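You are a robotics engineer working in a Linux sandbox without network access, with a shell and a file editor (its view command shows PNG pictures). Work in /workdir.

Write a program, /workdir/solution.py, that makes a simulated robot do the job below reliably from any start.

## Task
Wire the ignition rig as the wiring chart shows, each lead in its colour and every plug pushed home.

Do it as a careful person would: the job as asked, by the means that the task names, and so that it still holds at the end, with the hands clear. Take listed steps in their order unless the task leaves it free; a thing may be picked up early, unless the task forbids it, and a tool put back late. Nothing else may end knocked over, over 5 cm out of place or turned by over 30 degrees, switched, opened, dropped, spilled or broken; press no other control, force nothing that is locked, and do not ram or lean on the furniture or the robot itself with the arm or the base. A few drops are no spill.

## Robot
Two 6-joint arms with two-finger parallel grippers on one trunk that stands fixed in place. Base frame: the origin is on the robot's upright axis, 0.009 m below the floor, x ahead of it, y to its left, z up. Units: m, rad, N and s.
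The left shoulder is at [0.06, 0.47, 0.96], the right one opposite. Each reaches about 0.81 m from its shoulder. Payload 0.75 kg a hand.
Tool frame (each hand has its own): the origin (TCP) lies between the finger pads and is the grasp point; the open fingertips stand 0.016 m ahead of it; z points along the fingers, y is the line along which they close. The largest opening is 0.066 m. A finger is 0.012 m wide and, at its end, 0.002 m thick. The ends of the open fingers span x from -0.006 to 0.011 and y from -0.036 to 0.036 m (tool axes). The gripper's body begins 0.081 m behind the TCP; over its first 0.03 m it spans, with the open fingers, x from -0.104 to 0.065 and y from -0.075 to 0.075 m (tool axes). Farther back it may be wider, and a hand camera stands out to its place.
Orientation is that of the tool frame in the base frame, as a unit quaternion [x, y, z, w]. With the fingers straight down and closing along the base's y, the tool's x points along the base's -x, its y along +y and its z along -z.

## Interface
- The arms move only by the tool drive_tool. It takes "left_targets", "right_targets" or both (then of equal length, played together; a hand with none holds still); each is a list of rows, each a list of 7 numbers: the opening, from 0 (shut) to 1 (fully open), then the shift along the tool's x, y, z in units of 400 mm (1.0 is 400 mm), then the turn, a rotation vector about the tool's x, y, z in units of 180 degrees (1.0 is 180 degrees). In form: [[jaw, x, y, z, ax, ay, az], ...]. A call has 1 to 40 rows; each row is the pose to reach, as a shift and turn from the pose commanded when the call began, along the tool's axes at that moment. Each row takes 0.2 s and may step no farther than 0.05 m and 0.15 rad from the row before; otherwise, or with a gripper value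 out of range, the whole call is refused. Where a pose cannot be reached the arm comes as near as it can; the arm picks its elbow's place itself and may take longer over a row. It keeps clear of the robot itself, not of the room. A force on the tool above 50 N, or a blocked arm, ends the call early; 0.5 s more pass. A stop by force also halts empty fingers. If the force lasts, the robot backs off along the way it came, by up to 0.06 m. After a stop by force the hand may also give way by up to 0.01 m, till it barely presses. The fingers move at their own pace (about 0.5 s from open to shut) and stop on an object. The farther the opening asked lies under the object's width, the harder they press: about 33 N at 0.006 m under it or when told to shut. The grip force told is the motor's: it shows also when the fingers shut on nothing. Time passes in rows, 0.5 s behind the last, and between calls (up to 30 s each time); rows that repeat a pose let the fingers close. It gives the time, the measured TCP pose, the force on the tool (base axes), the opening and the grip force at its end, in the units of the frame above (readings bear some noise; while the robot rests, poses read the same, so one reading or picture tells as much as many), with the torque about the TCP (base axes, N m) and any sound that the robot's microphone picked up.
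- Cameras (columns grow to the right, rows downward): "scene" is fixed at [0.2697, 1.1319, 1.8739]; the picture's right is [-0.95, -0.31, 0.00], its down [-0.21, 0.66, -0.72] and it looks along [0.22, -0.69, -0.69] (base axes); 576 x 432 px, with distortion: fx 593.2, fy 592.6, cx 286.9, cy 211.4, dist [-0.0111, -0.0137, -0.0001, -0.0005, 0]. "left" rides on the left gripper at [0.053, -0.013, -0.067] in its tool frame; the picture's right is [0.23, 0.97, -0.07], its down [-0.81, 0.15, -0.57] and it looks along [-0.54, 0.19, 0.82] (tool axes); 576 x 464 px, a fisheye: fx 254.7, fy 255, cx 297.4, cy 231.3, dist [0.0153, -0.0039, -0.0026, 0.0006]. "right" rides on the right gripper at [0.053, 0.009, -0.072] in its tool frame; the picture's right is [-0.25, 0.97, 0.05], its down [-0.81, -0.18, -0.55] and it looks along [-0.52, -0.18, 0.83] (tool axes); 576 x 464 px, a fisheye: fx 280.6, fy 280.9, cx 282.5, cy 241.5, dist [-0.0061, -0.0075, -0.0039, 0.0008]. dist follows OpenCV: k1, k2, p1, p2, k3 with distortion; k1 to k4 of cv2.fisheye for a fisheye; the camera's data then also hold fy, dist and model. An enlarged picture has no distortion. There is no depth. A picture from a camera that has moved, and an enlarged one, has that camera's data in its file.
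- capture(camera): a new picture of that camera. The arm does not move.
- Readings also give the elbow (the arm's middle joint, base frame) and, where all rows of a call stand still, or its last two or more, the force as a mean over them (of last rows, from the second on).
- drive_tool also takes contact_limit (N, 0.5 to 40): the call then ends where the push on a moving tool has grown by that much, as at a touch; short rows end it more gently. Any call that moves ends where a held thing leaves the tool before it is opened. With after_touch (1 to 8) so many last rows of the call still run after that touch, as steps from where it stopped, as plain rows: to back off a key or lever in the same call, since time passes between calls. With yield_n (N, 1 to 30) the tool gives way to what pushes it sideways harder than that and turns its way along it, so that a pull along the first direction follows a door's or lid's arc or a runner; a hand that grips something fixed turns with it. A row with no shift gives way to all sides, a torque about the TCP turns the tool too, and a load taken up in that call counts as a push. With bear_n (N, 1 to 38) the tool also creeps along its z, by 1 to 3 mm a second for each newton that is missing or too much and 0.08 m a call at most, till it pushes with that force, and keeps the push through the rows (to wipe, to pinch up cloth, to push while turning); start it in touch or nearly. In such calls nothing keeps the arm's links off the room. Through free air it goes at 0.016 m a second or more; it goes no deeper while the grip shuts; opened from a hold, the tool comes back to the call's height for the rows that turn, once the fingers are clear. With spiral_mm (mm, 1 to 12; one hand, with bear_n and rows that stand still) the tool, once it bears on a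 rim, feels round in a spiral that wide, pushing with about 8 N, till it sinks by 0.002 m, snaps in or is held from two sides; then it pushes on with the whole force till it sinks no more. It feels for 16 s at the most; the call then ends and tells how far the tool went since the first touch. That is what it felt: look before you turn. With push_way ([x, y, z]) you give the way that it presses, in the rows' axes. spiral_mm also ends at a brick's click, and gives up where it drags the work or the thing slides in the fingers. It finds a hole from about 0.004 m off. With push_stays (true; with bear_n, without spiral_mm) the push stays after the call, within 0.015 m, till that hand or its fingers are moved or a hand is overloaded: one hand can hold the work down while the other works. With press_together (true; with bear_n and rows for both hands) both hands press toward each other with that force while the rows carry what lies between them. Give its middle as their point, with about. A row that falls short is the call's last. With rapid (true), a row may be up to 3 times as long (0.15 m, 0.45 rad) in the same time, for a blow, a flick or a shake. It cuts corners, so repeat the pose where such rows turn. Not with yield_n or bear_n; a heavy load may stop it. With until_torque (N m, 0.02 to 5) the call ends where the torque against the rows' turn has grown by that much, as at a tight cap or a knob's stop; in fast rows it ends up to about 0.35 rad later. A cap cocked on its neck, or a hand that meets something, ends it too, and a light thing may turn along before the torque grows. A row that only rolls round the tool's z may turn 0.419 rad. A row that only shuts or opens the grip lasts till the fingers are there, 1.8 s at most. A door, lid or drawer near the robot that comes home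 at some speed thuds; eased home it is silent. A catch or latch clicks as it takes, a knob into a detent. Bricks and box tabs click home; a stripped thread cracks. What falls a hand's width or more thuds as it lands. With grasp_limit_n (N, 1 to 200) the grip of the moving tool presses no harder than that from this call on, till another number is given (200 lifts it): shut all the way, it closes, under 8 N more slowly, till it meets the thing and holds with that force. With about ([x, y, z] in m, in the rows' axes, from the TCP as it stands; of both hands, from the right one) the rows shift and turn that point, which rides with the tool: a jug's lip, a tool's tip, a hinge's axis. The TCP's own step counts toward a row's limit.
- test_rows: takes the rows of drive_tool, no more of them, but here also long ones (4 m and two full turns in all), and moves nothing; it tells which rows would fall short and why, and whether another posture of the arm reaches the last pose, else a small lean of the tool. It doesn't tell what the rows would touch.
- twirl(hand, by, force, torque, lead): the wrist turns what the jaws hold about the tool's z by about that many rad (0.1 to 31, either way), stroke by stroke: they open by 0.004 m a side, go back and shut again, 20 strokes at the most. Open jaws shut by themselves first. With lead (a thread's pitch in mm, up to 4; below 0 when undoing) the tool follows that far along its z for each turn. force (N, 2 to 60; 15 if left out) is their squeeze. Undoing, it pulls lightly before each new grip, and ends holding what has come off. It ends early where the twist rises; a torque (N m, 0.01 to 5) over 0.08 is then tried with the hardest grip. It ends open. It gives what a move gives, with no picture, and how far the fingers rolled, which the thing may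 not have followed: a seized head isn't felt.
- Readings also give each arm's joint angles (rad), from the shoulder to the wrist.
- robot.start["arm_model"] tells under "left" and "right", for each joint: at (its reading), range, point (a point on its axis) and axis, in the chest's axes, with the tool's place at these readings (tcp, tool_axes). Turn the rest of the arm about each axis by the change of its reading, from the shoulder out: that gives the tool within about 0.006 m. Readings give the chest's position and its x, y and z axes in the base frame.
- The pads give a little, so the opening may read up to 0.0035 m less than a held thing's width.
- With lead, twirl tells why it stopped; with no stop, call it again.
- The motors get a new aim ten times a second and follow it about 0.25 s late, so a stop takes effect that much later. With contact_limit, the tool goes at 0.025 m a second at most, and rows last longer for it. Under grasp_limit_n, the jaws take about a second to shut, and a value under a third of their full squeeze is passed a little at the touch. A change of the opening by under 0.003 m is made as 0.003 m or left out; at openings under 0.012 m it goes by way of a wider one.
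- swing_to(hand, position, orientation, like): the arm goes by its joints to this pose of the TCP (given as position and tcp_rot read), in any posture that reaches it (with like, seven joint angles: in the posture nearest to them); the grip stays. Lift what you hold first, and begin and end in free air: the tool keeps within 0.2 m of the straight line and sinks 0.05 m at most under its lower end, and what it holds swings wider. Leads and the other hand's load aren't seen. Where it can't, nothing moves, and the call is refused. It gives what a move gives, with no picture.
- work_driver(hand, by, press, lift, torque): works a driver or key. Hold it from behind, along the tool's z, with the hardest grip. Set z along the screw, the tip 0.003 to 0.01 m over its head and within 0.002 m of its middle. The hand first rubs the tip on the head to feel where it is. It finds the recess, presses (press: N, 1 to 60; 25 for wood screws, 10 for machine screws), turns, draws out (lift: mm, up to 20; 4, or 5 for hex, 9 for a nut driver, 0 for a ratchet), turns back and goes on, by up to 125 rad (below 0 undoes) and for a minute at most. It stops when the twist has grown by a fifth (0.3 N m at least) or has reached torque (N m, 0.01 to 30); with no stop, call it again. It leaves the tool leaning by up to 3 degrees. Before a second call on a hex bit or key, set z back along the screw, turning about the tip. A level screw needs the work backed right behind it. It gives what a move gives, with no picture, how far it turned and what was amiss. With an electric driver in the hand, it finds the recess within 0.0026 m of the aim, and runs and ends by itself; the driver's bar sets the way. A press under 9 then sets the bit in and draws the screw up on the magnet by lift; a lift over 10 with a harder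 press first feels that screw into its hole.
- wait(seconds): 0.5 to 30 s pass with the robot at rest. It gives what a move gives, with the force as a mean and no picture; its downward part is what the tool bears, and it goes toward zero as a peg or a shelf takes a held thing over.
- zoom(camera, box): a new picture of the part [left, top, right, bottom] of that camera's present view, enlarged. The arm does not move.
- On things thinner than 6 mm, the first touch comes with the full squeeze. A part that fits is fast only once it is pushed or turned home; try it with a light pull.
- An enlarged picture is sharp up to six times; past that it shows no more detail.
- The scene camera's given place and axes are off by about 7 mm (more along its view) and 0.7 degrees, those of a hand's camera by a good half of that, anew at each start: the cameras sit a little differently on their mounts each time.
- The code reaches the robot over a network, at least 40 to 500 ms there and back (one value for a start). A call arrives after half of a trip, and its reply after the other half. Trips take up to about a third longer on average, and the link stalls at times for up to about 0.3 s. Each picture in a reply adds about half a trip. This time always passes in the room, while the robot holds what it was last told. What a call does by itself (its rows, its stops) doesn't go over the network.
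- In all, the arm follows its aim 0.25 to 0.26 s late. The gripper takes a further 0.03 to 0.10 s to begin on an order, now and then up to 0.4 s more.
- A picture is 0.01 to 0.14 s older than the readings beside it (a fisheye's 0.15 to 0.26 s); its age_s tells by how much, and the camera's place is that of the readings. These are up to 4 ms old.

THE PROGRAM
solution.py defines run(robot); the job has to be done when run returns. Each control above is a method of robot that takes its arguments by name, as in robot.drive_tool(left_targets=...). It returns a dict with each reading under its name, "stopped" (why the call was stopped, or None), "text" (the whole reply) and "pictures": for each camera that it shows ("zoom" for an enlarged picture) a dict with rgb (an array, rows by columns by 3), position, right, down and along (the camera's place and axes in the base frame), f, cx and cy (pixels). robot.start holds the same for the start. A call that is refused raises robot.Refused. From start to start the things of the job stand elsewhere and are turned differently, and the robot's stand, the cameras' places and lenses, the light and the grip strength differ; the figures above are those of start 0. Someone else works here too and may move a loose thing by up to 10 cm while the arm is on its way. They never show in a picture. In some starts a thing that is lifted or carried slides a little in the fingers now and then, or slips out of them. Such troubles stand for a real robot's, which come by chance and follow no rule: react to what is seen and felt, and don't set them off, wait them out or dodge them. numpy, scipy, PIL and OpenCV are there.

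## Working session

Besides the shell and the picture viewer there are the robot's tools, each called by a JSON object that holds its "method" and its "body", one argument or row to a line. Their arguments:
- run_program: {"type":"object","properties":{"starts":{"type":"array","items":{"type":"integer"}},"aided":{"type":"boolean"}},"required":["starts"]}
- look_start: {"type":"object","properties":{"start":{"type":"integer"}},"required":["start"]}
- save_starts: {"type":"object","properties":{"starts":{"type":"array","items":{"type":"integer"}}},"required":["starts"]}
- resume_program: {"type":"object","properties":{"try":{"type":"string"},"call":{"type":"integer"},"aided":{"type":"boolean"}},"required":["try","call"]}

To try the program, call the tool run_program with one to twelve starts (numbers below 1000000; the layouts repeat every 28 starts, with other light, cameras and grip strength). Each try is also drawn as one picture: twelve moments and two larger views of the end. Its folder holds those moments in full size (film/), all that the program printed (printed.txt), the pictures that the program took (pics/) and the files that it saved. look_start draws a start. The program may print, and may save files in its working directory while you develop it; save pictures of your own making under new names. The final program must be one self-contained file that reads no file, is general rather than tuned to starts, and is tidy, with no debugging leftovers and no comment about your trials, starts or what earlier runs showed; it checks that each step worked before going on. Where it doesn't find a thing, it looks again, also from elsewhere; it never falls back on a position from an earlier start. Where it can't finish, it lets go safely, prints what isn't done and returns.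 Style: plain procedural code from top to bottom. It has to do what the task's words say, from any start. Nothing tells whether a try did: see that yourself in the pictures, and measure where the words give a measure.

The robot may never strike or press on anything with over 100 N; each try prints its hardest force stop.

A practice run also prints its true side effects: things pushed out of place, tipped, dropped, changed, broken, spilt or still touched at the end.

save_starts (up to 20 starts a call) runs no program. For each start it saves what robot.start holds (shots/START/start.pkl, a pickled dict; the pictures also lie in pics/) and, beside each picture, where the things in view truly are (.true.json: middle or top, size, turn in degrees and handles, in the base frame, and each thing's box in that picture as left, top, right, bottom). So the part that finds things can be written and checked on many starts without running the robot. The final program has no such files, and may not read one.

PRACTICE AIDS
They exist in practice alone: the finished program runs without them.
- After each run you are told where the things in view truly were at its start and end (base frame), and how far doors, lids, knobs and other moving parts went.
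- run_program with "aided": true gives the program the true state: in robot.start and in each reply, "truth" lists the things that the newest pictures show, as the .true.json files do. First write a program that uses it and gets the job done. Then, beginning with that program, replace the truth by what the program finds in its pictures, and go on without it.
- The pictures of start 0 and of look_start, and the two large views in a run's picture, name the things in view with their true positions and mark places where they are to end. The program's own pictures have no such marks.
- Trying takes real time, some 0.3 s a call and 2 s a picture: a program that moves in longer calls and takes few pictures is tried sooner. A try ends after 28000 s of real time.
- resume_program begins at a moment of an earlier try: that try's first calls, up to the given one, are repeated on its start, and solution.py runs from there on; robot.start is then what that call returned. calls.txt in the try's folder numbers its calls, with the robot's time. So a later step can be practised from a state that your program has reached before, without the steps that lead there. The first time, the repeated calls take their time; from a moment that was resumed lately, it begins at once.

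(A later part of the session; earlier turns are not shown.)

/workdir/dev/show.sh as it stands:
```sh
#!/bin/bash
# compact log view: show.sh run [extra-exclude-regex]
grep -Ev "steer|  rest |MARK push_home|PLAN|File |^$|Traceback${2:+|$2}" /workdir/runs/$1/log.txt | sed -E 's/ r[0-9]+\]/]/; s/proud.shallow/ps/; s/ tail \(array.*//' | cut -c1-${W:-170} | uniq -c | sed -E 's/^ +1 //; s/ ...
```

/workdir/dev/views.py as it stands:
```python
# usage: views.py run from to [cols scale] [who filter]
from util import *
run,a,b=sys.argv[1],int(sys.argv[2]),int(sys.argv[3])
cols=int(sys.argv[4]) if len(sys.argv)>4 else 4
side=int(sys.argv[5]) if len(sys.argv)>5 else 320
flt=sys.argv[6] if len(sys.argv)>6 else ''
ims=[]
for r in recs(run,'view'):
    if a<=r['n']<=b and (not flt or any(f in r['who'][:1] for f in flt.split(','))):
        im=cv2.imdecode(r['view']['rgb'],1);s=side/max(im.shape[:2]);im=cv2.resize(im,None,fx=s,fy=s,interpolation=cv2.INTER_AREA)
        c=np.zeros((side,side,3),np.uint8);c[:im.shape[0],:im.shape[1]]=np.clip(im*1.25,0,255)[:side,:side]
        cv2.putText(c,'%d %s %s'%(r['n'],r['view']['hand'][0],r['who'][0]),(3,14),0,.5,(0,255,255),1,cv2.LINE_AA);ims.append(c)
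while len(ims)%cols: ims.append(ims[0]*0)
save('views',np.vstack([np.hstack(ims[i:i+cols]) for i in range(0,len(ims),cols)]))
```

{"method": "run_program", "body": {
  "starts": [18,7,0,2,3]
}}

```text
start 18: the program ran to its end; ended at 1825 s after 849 calls; force stops 0; side effects: none; picture: runs/022_start18/film.png
truly, at the start (base frame, m): red plug lead middle [0.541, 0.46, 0.749]; short black plug middle [0.516, 0.36, 0.753], turned 158.0 degrees; long black plug middle [0.555, 0.342, 0.756], turned 50.0 degrees; red plug lead middle [0.36, 0.4, 0.749]; short black plug middle [0.421, 0.31, 0.753], turned 80.0 degrees; long black plug middle [0.462, 0.345, 0.756], turned 171.0 degrees; red plug lead middle [0.457, -0.375, 0.749]; short black plug middle [0.454, -0.262, 0.753], turned 107.0 degrees; long black plug middle [0.518, -0.278, 0.756], turned 146.0 degrees; red plug lead middle [0.652, -0.311, 0.749]; short black plug middle [0.58, -0.23, 0.753], turned 90.0 degrees; long black plug middle [0.623, -0.199, 0.756], turned 168.0 degrees; blue coil lead middle [0.324, 0.037, 0.749]; short black plug middle [0.249, 0.154, 0.753], turned 50.0 degrees; short black plug middle [0.344, -0.105, 0.753], turned 169.0 degrees; yellow wire middle [0.229, 0.378, 0.748]
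truly, at the end (base frame, m): red plug lead middle [0.486, 0.091, 0.969]; short black plug middle [0.398, 0.044, 0.894], turned 67.0 degrees; long black plug middle [0.57, 0.135, 0.861], turned 91.0 degrees; red plug lead middle [0.517, 0.136, 0.963]; short black plug middle [0.445, 0.049, 0.894], turned 145.0 degrees; long black plug middle [0.56, 0.228, 0.861], turned 76.0 degrees; red plug lead middle [0.539, 0.01, 0.964]; short black plug middle [0.45, 0.003, 0.894], turned 130.0 degrees; long black plug middle [0.58, 0.042, 0.859], turned -36.0 degrees; red plug lead middle [0.513, -0.018, 0.966]; short black plug middle [0.404, -0.003, 0.894], turned 49.0 degrees; long black plug middle [0.59, -0.05, 0.86], turned -72.0 degrees; blue coil lead middle [0.425, 0.085, 0.98]; short black plug middle [0.424, 0.148, 0.906], turned -75.0 degrees; short black plug middle [0.424, 0.023, 0.901], turned 157.0 degrees; yellow wire middle [0.384, 0.213, 0.947]

start 7: the program ran to its end; ended at 1865 s after 714 calls; force stops 0; side effects: none; picture: runs/022_start7/film.png
truly, at the start (base frame, m): red plug lead middle [0.65, 0.286, 0.743]; short black plug middle [0.613, 0.187, 0.747], turned 77.0 degrees; long black plug middle [0.663, 0.174, 0.749], turned 56.0 degrees; red plug lead middle [0.643, 0.276, 0.75]; short black plug middle [0.537, 0.249, 0.747], turned -142.0 degrees; long black plug middle [0.565, 0.195, 0.749], turned -147.0 degrees; red plug lead middle [0.353, -0.392, 0.745]; short black plug middle [0.388, -0.285, 0.747], turned 157.0 degrees; long black plug middle [0.468, -0.353, 0.749], turned 106.0 degrees; red plug lead middle [0.6, -0.444, 0.744]; long black plug middle [0.535, -0.344, 0.749], turned 75.0 degrees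; blue coil lead middle [0.322, -0.1, 0.744]; short black plug middle [0.346, 0.029, 0.747], turned -4.0 degrees; short black plug middle [0.28, -0.219, 0.747], turned -158.0 degrees; yellow wire middle [0.491, 0.339, 0.742]; yellow bullet plug middle [0.453, 0.251, 0.746], turned 115.0 degrees
truly, at the end (base frame, m): red plug lead middle [0.65, 0.286, 0.744]; short black plug middle [0.613, 0.187, 0.747], turned 107.0 degrees; long black plug middle [0.663, 0.174, 0.749], turned 51.0 degrees; red plug lead middle [0.495, 0.393, 0.746]; short black plug middle [0.565, 0.323, 0.748], turned 9.0 degrees; long black plug middle [0.528, 0.292, 0.749], turned 47.0 degrees; red plug lead middle [0.496, -0.082, 0.944]; short black plug middle [0.413, -0.083, 0.869], turned -169.0 degrees; long black plug middle [0.58, -0.058, 0.84], turned 84.0 degrees; red plug lead middle [0.51, -0.133, 0.957]; short black plug middle [0.444, -0.132, 0.869], turned -108.0 degrees; long black plug middle [0.562, -0.137, 0.84], turned 156.0 degrees; blue coil lead middle [0.322, -0.1, 0.744]; short black plug middle [0.346, 0.029, 0.747], turned -3.0 degrees; short black plug middle [0.28, -0.219, 0.747], turned -158.0 degrees; yellow wire middle [0.496, 0.042, 0.91]

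start 0: the program ran to its end; ended at 1805 s after 801 calls; force stops 0; side effects: none; picture: runs/022_start0/film.png
truly, at the start (base frame, m): red plug lead middle [0.648, 0.386, 0.756]; short black plug middle [0.639, 0.282, 0.758], turned 172.0 degrees; long black plug middle [0.675, 0.275, 0.76], turned -175.0 degrees; red plug lead middle [0.596, 0.404, 0.756]; short black plug middle [0.524, 0.323, 0.757], turned 134.0 degrees; long black plug middle [0.569, 0.294, 0.76], turned -117.0 degrees; red plug lead middle [0.375, -0.354, 0.754]; short black plug middle [0.343, -0.236, 0.757], turned 157.0 degrees; long black plug middle [0.472, -0.271, 0.76], turned -25.0 degrees; red plug lead middle [0.541, -0.416, 0.754]; short black plug middle [0.519, -0.311, 0.757], turned 63.0 degrees; long black plug middle [0.572, -0.306, 0.76], turned 130.0 degrees; blue coil lead middle [0.353, 0.093, 0.754]; short black plug middle [0.383, 0.215, 0.758], turned -79.0 degrees; short black plug middle [0.26, 0.003, 0.757], turned -53.0 degrees; yellow wire middle [0.471, 0.419, 0.753]
truly, at the end (base frame, m): red plug lead middle [0.531, 0.054, 0.966]; short black plug middle [0.461, -0.02, 0.891], turned -92.0 degrees; long black plug middle [0.621, 0.099, 0.858], turned 69.0 degrees; red plug lead middle [0.504, 0.029, 0.957]; short black plug middle [0.419, -0.009, 0.89], turned -139.0 degrees; long black plug middle [0.6, 0.014, 0.859], turned 119.0 degrees; red plug lead middle [0.523, -0.063, 0.972]; short black plug middle [0.45, -0.063, 0.89], turned 113.0 degrees; long black plug middle [0.578, -0.071, 0.858], turned 165.0 degrees; red plug lead middle [0.494, -0.1, 0.965]; short black plug middle [0.408, -0.052, 0.891], turned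 70.0 degrees; long black plug middle [0.556, -0.156, 0.858], turned 121.0 degrees; blue coil lead middle [0.45, 0.021, 0.972]; short black plug middle [0.434, -0.036, 0.896], turned 28.0 degrees; short black plug middle [0.475, 0.074, 0.9], turned 82.0 degrees; yellow wire middle [0.511, 0.11, 0.913]

start 2: the program ran to its end; ended at 1633 s after 753 calls; force stops 0; side effects: none; picture: runs/022_start2/film.png
truly, at the start (base frame, m): red plug lead middle [0.731, 0.345, 0.749]; short black plug middle [0.683, 0.251, 0.753], turned 140.0 degrees; long black plug middle [0.725, 0.23, 0.755], turned 86.0 degrees; red plug lead middle [0.538, 0.301, 0.749]; short black plug middle [0.576, 0.199, 0.753], turned 119.0 degrees; long black plug middle [0.616, 0.221, 0.755], turned 55.0 degrees; red plug lead middle [0.434, -0.461, 0.749]; short black plug middle [0.416, -0.355, 0.753], turned 60.0 degrees; long black plug middle [0.469, -0.352, 0.755], turned 128.0 degrees; red plug lead middle [0.614, -0.462, 0.749]; short black plug middle [0.555, -0.361, 0.753], turned 167.0 degrees; long black plug middle [0.64, -0.353, 0.755], turned -50.0 degrees; blue coil lead middle [0.347, -0.084, 0.749]; short black plug middle [0.339, 0.06, 0.753], turned 89.0 degrees; short black plug middle [0.338, -0.23, 0.753], turned 96.0 degrees; yellow wire middle [0.415, 0.291, 0.748]
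truly, at the end (base frame, m): red plug lead middle [0.731, 0.345, 0.749]; short black plug middle [0.683, 0.251, 0.753], turned 140.0 degrees; long black plug middle [0.725, 0.23, 0.755], turned 86.0 degrees; red plug lead middle [0.533, 0.0, 0.957]; short black plug middle [0.471, -0.079, 0.886], turned -85.0 degrees; long black plug middle [0.623, 0.052, 0.854], turned 121.0 degrees; red plug lead middle [0.521, -0.039, 0.951]; short black plug middle [0.428, -0.071, 0.886], turned 91.0 degrees; long black plug middle [0.607, -0.035, 0.854], turned 70.0 degrees; red plug lead middle [0.534, -0.11, 0.967]; short black plug middle [0.463, -0.122, 0.886], turned 157.0 degrees; long black plug middle [0.591, -0.121, 0.855], turned 138.0 degrees; blue coil lead middle [0.463, -0.042, 0.971]; short black plug middle [0.478, 0.017, 0.896], turned -15.0 degrees; short black plug middle [0.445, -0.097, 0.892], turned -150.0 degrees; yellow wire middle [0.502, 0.065, 0.928]

start 3: the program ran to its end; ended at 1805 s after 809 calls; force stops 0; side effects: none; picture: runs/022_start3/film.png
truly, at the start (base frame, m): red plug lead middle [0.53, 0.53, 0.736]; short black plug middle [0.511, 0.417, 0.74], turned 64.0 degrees; long black plug middle [0.586, 0.428, 0.742], turned -148.0 degrees; red plug lead middle [0.37, 0.495, 0.737]; short black plug middle [0.41, 0.399, 0.74], turned -22.0 degrees; long black plug middle [0.46, 0.415, 0.742], turned 59.0 degrees; red plug lead middle [0.56, -0.298, 0.736]; short black plug middle [0.487, -0.219, 0.74], turned 92.0 degrees; long black plug middle [0.528, -0.187, 0.742], turned 169.0 degrees; red plug lead middle [0.705, -0.267, 0.736]; short black plug middle [0.65, -0.174, 0.74], turned 79.0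 degrees; long black plug middle [0.698, -0.152, 0.742], turned 156.0 degrees; blue coil lead middle [0.296, 0.209, 0.736]; short black plug middle [0.26, 0.349, 0.74], turned -150.0 degrees; short black plug middle [0.322, 0.067, 0.74], turned -164.0 degrees; yellow wire middle [0.308, 0.441, 0.734]
truly, at the end (base frame, m): red plug lead middle [0.512, 0.175, 0.954]; short black plug middle [0.464, 0.08, 0.879], turned 65.0 degrees; long black plug middle [0.57, 0.262, 0.845], turned 98.0 degrees; red plug lead middle [0.537, 0.058, 0.958]; short black plug middle [0.471, 0.034, 0.88], turned 74.0 degrees; long black plug middle [0.598, 0.079, 0.845], turned 98.0 degrees; red plug lead middle [0.521, 0.008, 0.951]; short black plug middle [0.425, 0.027, 0.879], turned 114.0 degrees; long black plug middle [0.612, -0.012, 0.845], turned 60.0 degrees; red plug lead middle [0.705, -0.267, 0.736]; short black plug middle [0.65, -0.174, 0.74], turned 79.0 degrees; long black plug middle [0.698, -0.152, 0.742], turned 156.0 degrees; blue coil lead middle [0.444, 0.115, 0.965]; short black plug middle [0.438, 0.178, 0.89], turned -81.0 degrees; short black plug middle [0.444, 0.053, 0.886], turned -171.0 degrees; yellow wire middle [0.407, 0.517, 0.751]
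```

```bash
cd /workdir; for s in 18 7 0 2 3; do echo "== $s"; grep -E "MARK wire|TROUBLE|END|Error|UNSEEN|lay_down|pull_out|let_hang" runs/022_start$s/log.txt | sed -E 's/ r[0-9]+\]/]/' | cut -c1-190; grep -c snap runs/022_start$s/log.txt; done
```

```text
== 18
[40 96s] MARK wire red
[127 272s] MARK wire red
[234 512s] MARK wire blue
[346 744s] MARK wire red
[485 1043s] MARK wire red
[615 1341s] MARK wire yellow
[720 1554s] MARK wire green
[849 1825s] END real 3010 cpu 170
14
== 7
[43 116s] MARK wire red
[124 302s] MARK wire red
[142 338s] TROUBLE there is no room to hand a plug over ['next_step', 'hand_over', 'best_of']
[149 361s]  hold left UNSEEN  11.6 -0.0 -27.0 phi 123.8 open 17.9 proud/shallow -0.6 -20.7
[153 378s] TROUBLE the plug in the left hand is not seen ['next_step', 'hand_over', 'take', 'in_other_hand']
[157 394s]  hold left UNSEEN  11.6 -0.0 -27.0 phi 123.8 open 17.9 proud/shallow -0.6 -20.7
[159 402s]  hold left UNSEEN  11.6 -0.0 -27.0 phi 123.8 open 17.9 proud/shallow -0.6 -20.7
[163 419s] TROUBLE the plug in the left hand is not seen ['next_step', 'hand_over', 'take', 'in_other_hand']
[167 433s]  hold left UNSEEN  11.6 -0.0 -27.0 phi 123.8 open 17.9 proud/shallow -0.6 -20.7
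[169 442s]  hold left UNSEEN  11.6 -0.0 -27.0 phi 123.8 open 17.9 proud/shallow -0.6 -20.7
[173 457s] TROUBLE the plug in the left hand is not seen ['next_step', 'hand_over', 'take', 'in_other_hand']
[177 472s]  hold left UNSEEN  11.6 -0.0 -27.0 phi 123.8 open 17.9 proud/shallow -0.6 -20.7
[179 481s]  hold left UNSEEN  11.6 -0.0 -27.0 phi 123.8 open 17.9 proud/shallow -0.6 -20.7
[183 496s] TROUBLE the plug in the left hand is not seen ['next_step', 'hand_over', 'take', 'in_other_hand']
[183 496s] MARK lay_down left
[190 533s] MARK wire blue
[202 552s]  hold left UNSEEN 0.46 28.7 -0.1 5.4 phi 101.8 open 13.8 proud/shallow 12.3 6.7
[202 552s] TROUBLE the left hand did not get hold of its plug ['next_step', 'pick_up', 'close_on']
[209 572s] TROUBLE there is no room to look ['next_step', 'find_plug', 'watch', 'travel_to_best', 'best_of']
[216 583s] TROUBLE there is no room to look ['next_step', 'find_plug', 'watch', 'travel_to_best', 'best_of']
[223 595s] TROUBLE there is no room to look ['next_step', 'find_plug', 'watch', 'travel_to_best', 'best_of']
[230 607s] TROUBLE there is no room to look ['next_step', 'find_plug', 'watch', 'travel_to_best', 'best_of']
[230 607s] MARK wire red
[337 867s] MARK wire red
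[368 949s] TROUBLE the hanging plug is not seen ['next_step', 'take_hanging', 'see_hanging']
[382 992s] TROUBLE the hanging plug is not seen ['next_step', 'take_hanging', 'see_hanging']
[395 1036s] TROUBLE the hanging plug is not seen ['next_step', 'take_hanging', 'see_hanging']
[408 1083s] TROUBLE the hanging plug is not seen ['next_step', 'take_hanging', 'see_hanging']
[438 1158s] TROUBLE no clear way was found for the arms ['next_step', 'bring_both', 'travel']
[438 1158s] MARK let_hang 
[440 1166s] MARK lay_down left
[449 1219s] MARK wire yellow
[551 1433s] MARK wire green
[582 1513s] TROUBLE the hanging plug is not seen ['next_step', 'take_hanging', 'see_hanging']
[625 1615s] TROUBLE a plug is not seen at rest ['next_step', 'take_hanging', 'see_hanging', 'at_rest']
[645 1675s] TROUBLE the hanging plug is not seen ['next_step', 'take_hanging', 'see_hanging']
[662 1717s] TROUBLE the hanging plug is not seen ['next_step', 'take_hanging', 'see_hanging']
[708 1831s] TROUBLE the hanging plug is not seen ['next_step', 'take_hanging', 'see_hanging']
[708 1831s] MARK lay_down right
[714 1865s] END real 2664 cpu 187
6
== 0
[39 101s] MARK wire red
[124 291s] MARK wire red
[129 300s] TROUBLE there is no room to look ['next_step', 'find_plug', 'watch', 'travel_to_best', 'best_of']
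[248 574s] MARK wire blue
[349 789s] MARK wire red
[468 1060s] MARK wire red
[590 1327s] MARK wire yellow
[699 1587s] MARK wire green
[801 1805s] END real 2904 cpu 156
14
== 2
[39 98s] MARK wire red
[145 332s]  hold right UNSEEN 0.36 36.8 0.3 33.6 phi 48.2 open 20.6 proud/shallow 17.7 -0.8
[151 350s] MARK wire red
[202 460s] TROUBLE a plug is not seen at rest ['next_step', 'take_hanging', 'see_hanging', 'at_rest']
[273 603s] MARK wire blue
[383 838s] MARK wire red
[447 987s]  hold right UNSEEN 0.44 31.4 0.7 16.3 phi 65.4 open 16.1 proud/shallow 17.2 -0.8
[449 990s]  hold right UNSEEN 0.41 31.4 0.7 16.3 phi 65.4 open 16.1 proud/shallow 17.2 -0.8
[451 996s]  hold right UNSEEN 0.29 31.4 0.7 16.3 phi 65.4 open 16.1 proud/shallow 17.2 -0.8
[497 1106s] MARK wire red
[507 1123s] TROUBLE there is no room to look ['next_step', 'find_plug', 'watch', 'travel_to_best', 'best_of']
[519 1143s] TROUBLE there is no room to look ['next_step', 'find_plug', 'watch', 'travel_to_best', 'best_of']
[531 1164s] TROUBLE there is no room to look ['next_step', 'find_plug', 'watch', 'travel_to_best', 'best_of']
[543 1196s] TROUBLE there is no room to look ['next_step', 'find_plug', 'watch', 'travel_to_best', 'best_of']
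[555 1216s] TROUBLE there is no room to look ['next_step', 'find_plug', 'watch', 'travel_to_best', 'best_of']
[555 1216s] MARK wire yellow
[673 1466s] MARK wire green
[753 1633s] END real 2510 cpu 152
12
== 3
[40 106s] MARK wire yellow
[81 207s] MARK let_hang 
[106 266s] MARK let_hang 
[132 326s] MARK let_hang 
[160 388s] MARK let_hang 
[187 450s] MARK let_hang 
[213 510s] MARK let_hang 
[240 572s] MARK let_hang 
[268 634s] MARK let_hang 
[296 697s] MARK let_hang 
[298 702s] MARK lay_down left
[306 748s] MARK wire red
[379 910s] MARK wire red
[466 1097s] MARK wire blue
[543 1251s] MARK wire red
[624 1416s] MARK wire red
[634 1435s] TROUBLE there is no room to look ['next_step', 'find_plug', 'watch', 'travel_to_best', 'best_of']
[646 1460s] TROUBLE there is no room to look ['next_step', 'find_plug', 'watch', 'travel_to_best', 'best_of']
[658 1482s] TROUBLE there is no room to look ['next_step', 'find_plug', 'watch', 'travel_to_best', 'best_of']
[670 1505s] TROUBLE there is no room to look ['next_step', 'find_plug', 'watch', 'travel_to_best', 'best_of']
[682 1533s] TROUBLE there is no room to look ['next_step', 'find_plug', 'watch', 'travel_to_best', 'best_of']
[682 1533s] MARK wire green
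[698 1558s]  hold right UNSEEN 0.50 21.5 -8.8 30.8 phi 65.2 open 15.3 proud/shallow 15.7 16.3
[698 1558s] TROUBLE the right hand did not get hold of its plug ['next_step', 'pick_up', 'close_on']
[705 1576s] TROUBLE the right arm fell short ['recover', 'travel', 'move']
[730 1630s] TROUBLE the arm was stopped: stopped in row 20 (right hand): the held thing left the tool; the commanded pose is now the measured one ['next_step', 'pick_up', 'hold_up', 'travel_
[731 1631s] TROUBLE a plug has left the right hand ['recover', 'let_go', 'set_jaw', 'send', 'send']
[809 1804s] END real 2448 cpu 111
10
```

View /workdir/runs/022_start18/film.png

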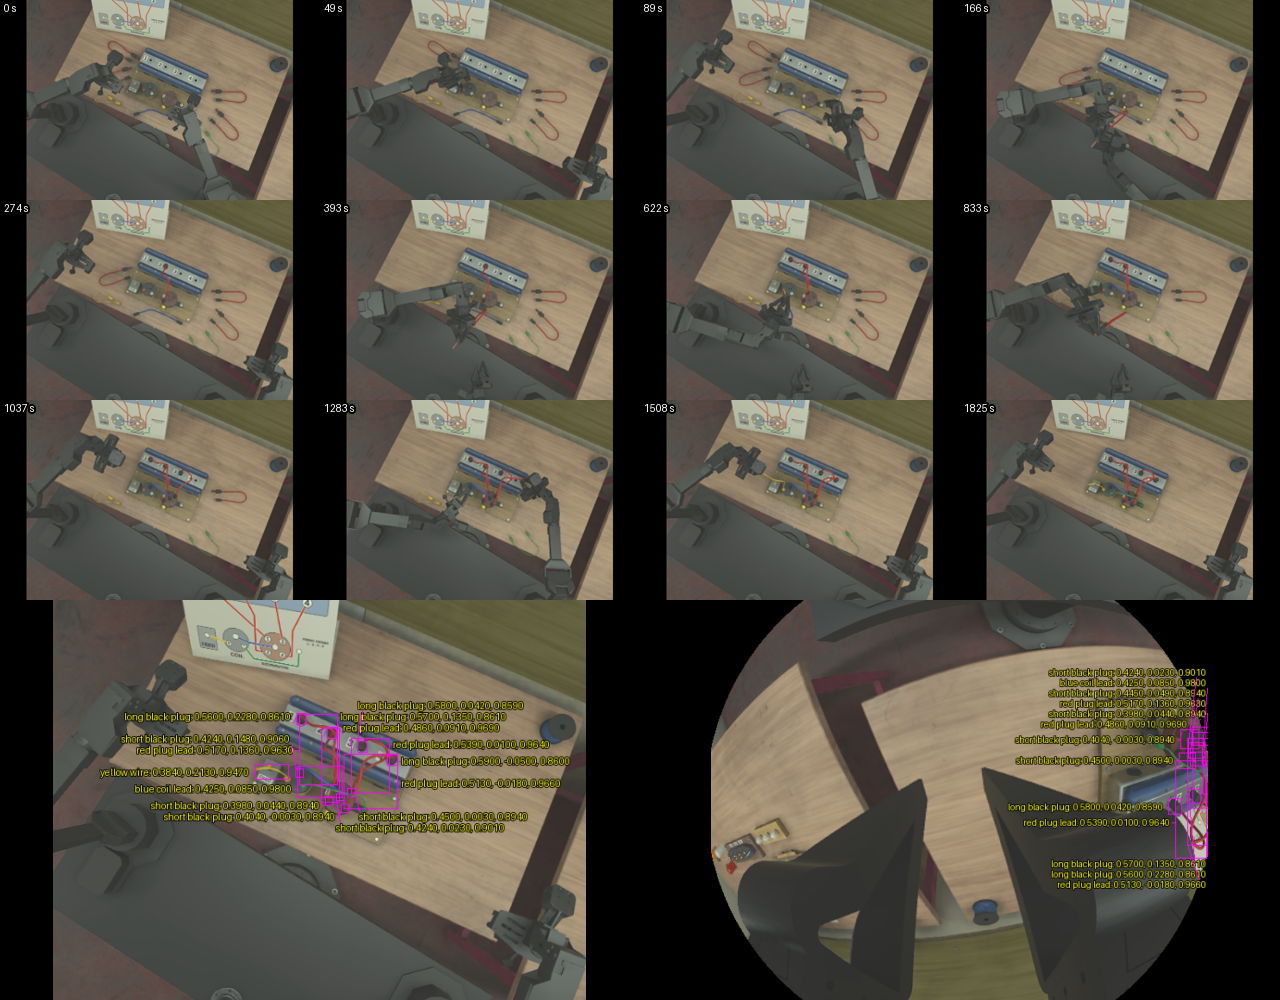

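```bash
cd /workdir; cp -r src dev/src_022; W=200 dev/show.sh 022_start7 'bear|mouth' | awk -F'[][ ]' '$2>=124 && $2<=210' ; W=250 dev/show.sh 022_start2 'bear|mouth' | awk -F'[][ ]' '$2>=497 && $2<=519'; W=250 dev/show.sh 022_start3 'bear|mouth' | awk -F'[][ ]' '($2>=624 && $2<=646)||($2>=682 && $2<=760)'
```

```text
[124 302s] MARK wire red
[124 302s] MARK find_plug 
[127 308s]   seen [('red', 'long', 0.98), ('red', 'short', 0.85), ('red', 'long', 0.84), ('yellow', 'bullet', 0.83), ('red', 'short', 0.83), ('yellow', 'bullet', 0.75)]
[128 311s] MARK pick_up left
[137 322s]  hold left seen 0.70 12.1 -0.0 -30.8 phi 129.7 open 17.9 ps 4.1 -20.6
[138 325s] MARK hold_up left
[141 336s]  hold left seen 0.66 13.4 -1.1 -30.2 phi 137.1 open 17.9 ps 7.1 -15.3
[141 336s] MARK hand_over right
[142 338s] TROUBLE there is no room to hand a plug over ['next_step', 'hand_over', 'best_of']
[146 348s]  hold left seen 0.64 11.6 -2.6 -27.0 phi 123.8 open 17.9 ps -0.6 -20.7
[146 348s] MARK hand_over right
[149 361s]  hold left UNSEEN  11.6 -0.0 -27.0 phi 123.8 open 17.9 ps -0.6 -20.7
[153 378s] TROUBLE the plug in the left hand is not seen ['next_step', 'hand_over', 'take', 'in_other_hand']
[157 394s]  hold left UNSEEN  11.6 -0.0 -27.0 phi 123.8 open 17.9 ps -0.6 -20.7
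[157 394s] MARK hand_over right
[159 402s]  hold left UNSEEN  11.6 -0.0 -27.0 phi 123.8 open 17.9 ps -0.6 -20.7
[163 419s] TROUBLE the plug in the left hand is not seen ['next_step', 'hand_over', 'take', 'in_other_hand']
[167 433s]  hold left UNSEEN  11.6 -0.0 -27.0 phi 123.8 open 17.9 ps -0.6 -20.7
[167 433s] MARK hand_over right
[169 442s]  hold left UNSEEN  11.6 -0.0 -27.0 phi 123.8 open 17.9 ps -0.6 -20.7
[173 457s] TROUBLE the plug in the left hand is not seen ['next_step', 'hand_over', 'take', 'in_other_hand']
[177 472s]  hold left UNSEEN  11.6 -0.0 -27.0 phi 123.8 open 17.9 ps -0.6 -20.7
[177 472s] MARK hand_over right
[179 481s]  hold left UNSEEN  11.6 -0.0 -27.0 phi 123.8 open 17.9 ps -0.6 -20.7
[183 496s] TROUBLE the plug in the left hand is not seen ['next_step', 'hand_over', 'take', 'in_other_hand']
[183 496s] MARK lay_down left
[190 533s] MARK wire blue
[190 533s] MARK find_plug 
[193 538s]   seen [('yellow', 'bullet', 0.93), ('yellow', 'bullet', 0.8), ('blue', 'short', 0.75), ('blue', 'short', 0.73)]
[194 541s] MARK pick_up left
[202 552s]  hold left UNSEEN 0.46 28.7 -0.1 5.4 phi 101.8 open 13.8 ps 12.3 6.7
[202 552s] TROUBLE the left hand did not get hold of its plug ['next_step', 'pick_up', 'close_on']
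[208 570s] MARK find_plug 
[209 572s] TROUBLE there is no room to look ['next_step', 'find_plug', 'watch', 'travel_to_best', 'best_of']
[497 1106s] MARK wire red
[497 1106s] MARK find_plug 
[500 1109s]   seen [('green', 'bullet', 0.8), ('green', 'bullet', 0.67)]
[504 1116s]   seen []
[507 1123s] TROUBLE there is no room to look ['next_step', 'find_plug', 'watch', 'travel_to_best', 'best_of']
[513 1133s] MARK find_plug 
[516 1137s]   seen [('green', 'bullet', 0.95)]
[519 1143s] TROUBLE there is no room to look ['next_step', 'find_plug', 'watch', 'travel_to_best', 'best_of']
[624 1416s] MARK wire red
[624 1416s] MARK find_plug 
[627 1421s]   seen [('yellow', 'bullet', 0.98), ('yellow', 'bullet', 0.97)]
[631 1428s]   seen [('yellow', 'bullet', 1.0), ('yellow', 'bullet', 0.98)]
[634 1435s] TROUBLE there is no room to look ['next_step', 'find_plug', 'watch', 'travel_to_best', 'best_of']
[640 1446s] MARK find_plug 
[643 1452s]   seen [('yellow', 'bullet', 0.96), ('yellow', 'bullet', 0.94)]
[646 1460s] TROUBLE there is no room to look ['next_step', 'find_plug', 'watch', 'travel_to_best', 'best_of']
[682 1533s] TROUBLE there is no room to look ['next_step', 'find_plug', 'watch', 'travel_to_best', 'best_of']
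[682 1533s] MARK wire green
[682 1533s] MARK find_plug 
[685 1537s]   seen [('green', 'bullet', 0.92), ('green', 'bullet', 0.84), ('red', 'short', 0.68)]
[686 1540s] MARK pick_up right
[698 1558s]  hold right UNSEEN 0.50 21.5 -8.8 30.8 phi 65.2 open 15.3 ps 15.7 16.3
[698 1558s] TROUBLE the right hand did not get hold of its plug ['next_step', 'pick_up', 'close_on']
[702 1567s] TEXT ["right hand out of reach, approached as far as the arm can: row 1 (row 1: the arm can't take that pose from this posture; short by 0.0 m and 0.052 rad)"]
[705 1576s] TROUBLE the right arm fell short ['recover', 'travel', 'move']
[711 1588s] MARK find_plug 
[714 1596s]   seen [('green', 'bullet', 0.9), ('green', 'bullet', 0.77)]
[715 1599s] MARK pick_up right
[727 1620s]  hold right seen 0.78 22.2 2.3 32.4 phi 65.9 open 14.3 ps 16.8 17.8
[728 1623s] MARK hold_up right
[729 1629s] TEXT ['heard: thud', 'stopped in row 20 (right hand): the held thing left the tool; the commanded pose is now the measured one']
[730 1630s] TROUBLE the arm was stopped: stopped in row 20 (right hand): the held thing left the tool; the commanded pose is now the measured one ['next_step', 'pick_up', 'hold_up', 'travel_to_best', 'travel', 'move', 'send', 'send']
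[731 1631s] TROUBLE a plug has left the right hand ['recover', 'let_go', 'set_jaw', 'send', 'send']
[737 1646s] MARK find_plug 
[740 1652s]   seen [('green', 'bullet', 0.95), ('green', 'bullet', 0.81), ('blue', 'short', 0.7), ('red', 'short', 0.63)]
[741 1655s] MARK pick_up right
[750 1668s]  hold right seen 0.93 28.3 -0.1 23.6 phi 66.4 open 15.0 ps 18.7 7.6
[751 1670s] MARK hold_up right
[753 1677s]  hold right seen 0.91 28.3 -0.2 23.7 phi 66.1 open 15.0 ps 18.7 7.6
[753 1677s] MARK take_hanging left
[753 1677s] MARK hold_up right
[759 1708s]  hold right seen 0.90 28.3 0.4 23.5 phi 66.2 open 15.0 ps 18.6 7.4
```

```bash
cd /workdir/dev && python3 views.py 022_start7 124 204 6 250
```

```text
(no output)
```

View /workdir/v/views.png

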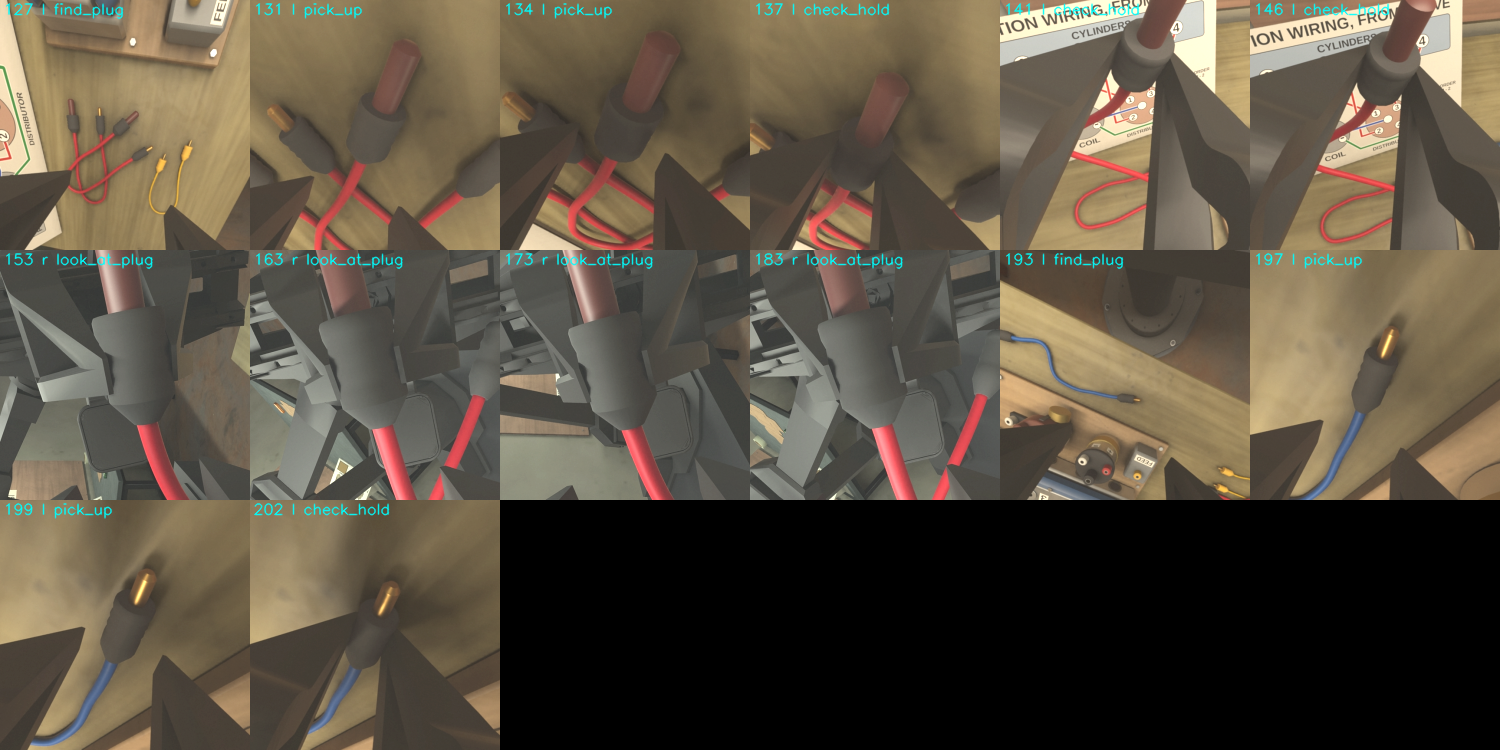

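```bash
cd /workdir/dev && python3 views.py 022_start3 682 752 6 250 && cp ../v/views.png ../v/a.png && python3 views.py 022_start7 350 408 6 250 see_hanging && cp ../v/views.png ../v/b.png && python3 views.py 022_start7 551 662 6 250 see_hanging && cp ../v/views.png ../v/c.png; cd ..; W=200 dev/show.sh 022_start7 'bear|mouth|hold_up' | awk -F'[][ ]' '($2>=337 && $2<=382) || ($2>=408 && $2<=440)'
```

```text
[337 867s] MARK wire red
[337 867s] MARK find_plug 
[340 871s]   seen []
[345 884s]   seen [('red', 'long', 0.97), ('red', 'short', 0.84), ('red', 'short', 0.79), ('red', 'long', 0.77), ('yellow', 'bullet', 0.69)]
[346 886s] MARK pick_up left
[354 896s]  hold left seen  10.3 -0.0 7.7 phi 90.1 open 9.2 ps -17.7 3.7
[356 904s]  hold left seen  10.3 -0.0 7.7 phi 90.1 open 9.0 ps -17.7 3.7
[356 904s] MARK take_hanging right
[361 934s]  hold left seen  10.3 -0.0 7.7 phi 90.1 open 9.0 ps -17.7 3.7
[364 941s]  hold left seen  10.3 -0.0 7.7 phi 90.1 open 9.0 ps -17.7 3.7
[367 949s]  hold left seen  10.3 -0.0 7.7 phi 90.1 open 9.0 ps -17.7 3.7
[368 949s] TROUBLE the hanging plug is not seen ['next_step', 'take_hanging', 'see_hanging']
[371 961s]  hold left seen  10.3 -0.0 7.7 phi 90.1 open 9.0 ps -17.7 3.7
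[371 961s] MARK take_hanging right
[375 976s]  hold left seen  10.3 -0.0 7.7 phi 90.1 open 9.0 ps -17.7 3.7
[378 982s]  hold left seen  10.3 -0.0 7.7 phi 90.1 open 9.0 ps -17.7 3.7
[381 992s]  hold left seen  10.3 -0.0 7.7 phi 90.1 open 9.0 ps -17.7 3.7
[382 992s] TROUBLE the hanging plug is not seen ['next_step', 'take_hanging', 'see_hanging']
[408 1083s] TROUBLE the hanging plug is not seen ['next_step', 'take_hanging', 'see_hanging']
[411 1098s]  hold left seen  10.3 -0.0 7.7 phi 90.1 open 9.0 ps -17.7 3.7
[411 1098s] MARK take_hanging right
[414 1108s]  hold left seen  10.3 -0.0 7.7 phi 90.1 open 9.0 ps -17.7 3.7
[417 1116s]  hold left seen  10.3 -0.0 7.7 phi 90.1 open 9.0 ps -17.7 3.7
[420 1124s]  hold left seen  10.3 -0.0 7.7 phi 90.1 open 9.0 ps -17.7 3.7
[424 1128s]   hangs off red -8.8 61.7 138.7
[438 1158s]  hold right seen 0.96 30.5 -0.0 15.9 phi 64.4 open 13.3 ps 17.3 -1.3
[438 1158s] MARK bring_both right near right tower
[438 1158s] TROUBLE no clear way was found for the arms ['next_step', 'bring_both', 'travel']
[438 1158s] MARK let_hang 
[440 1166s] MARK lay_down left
```

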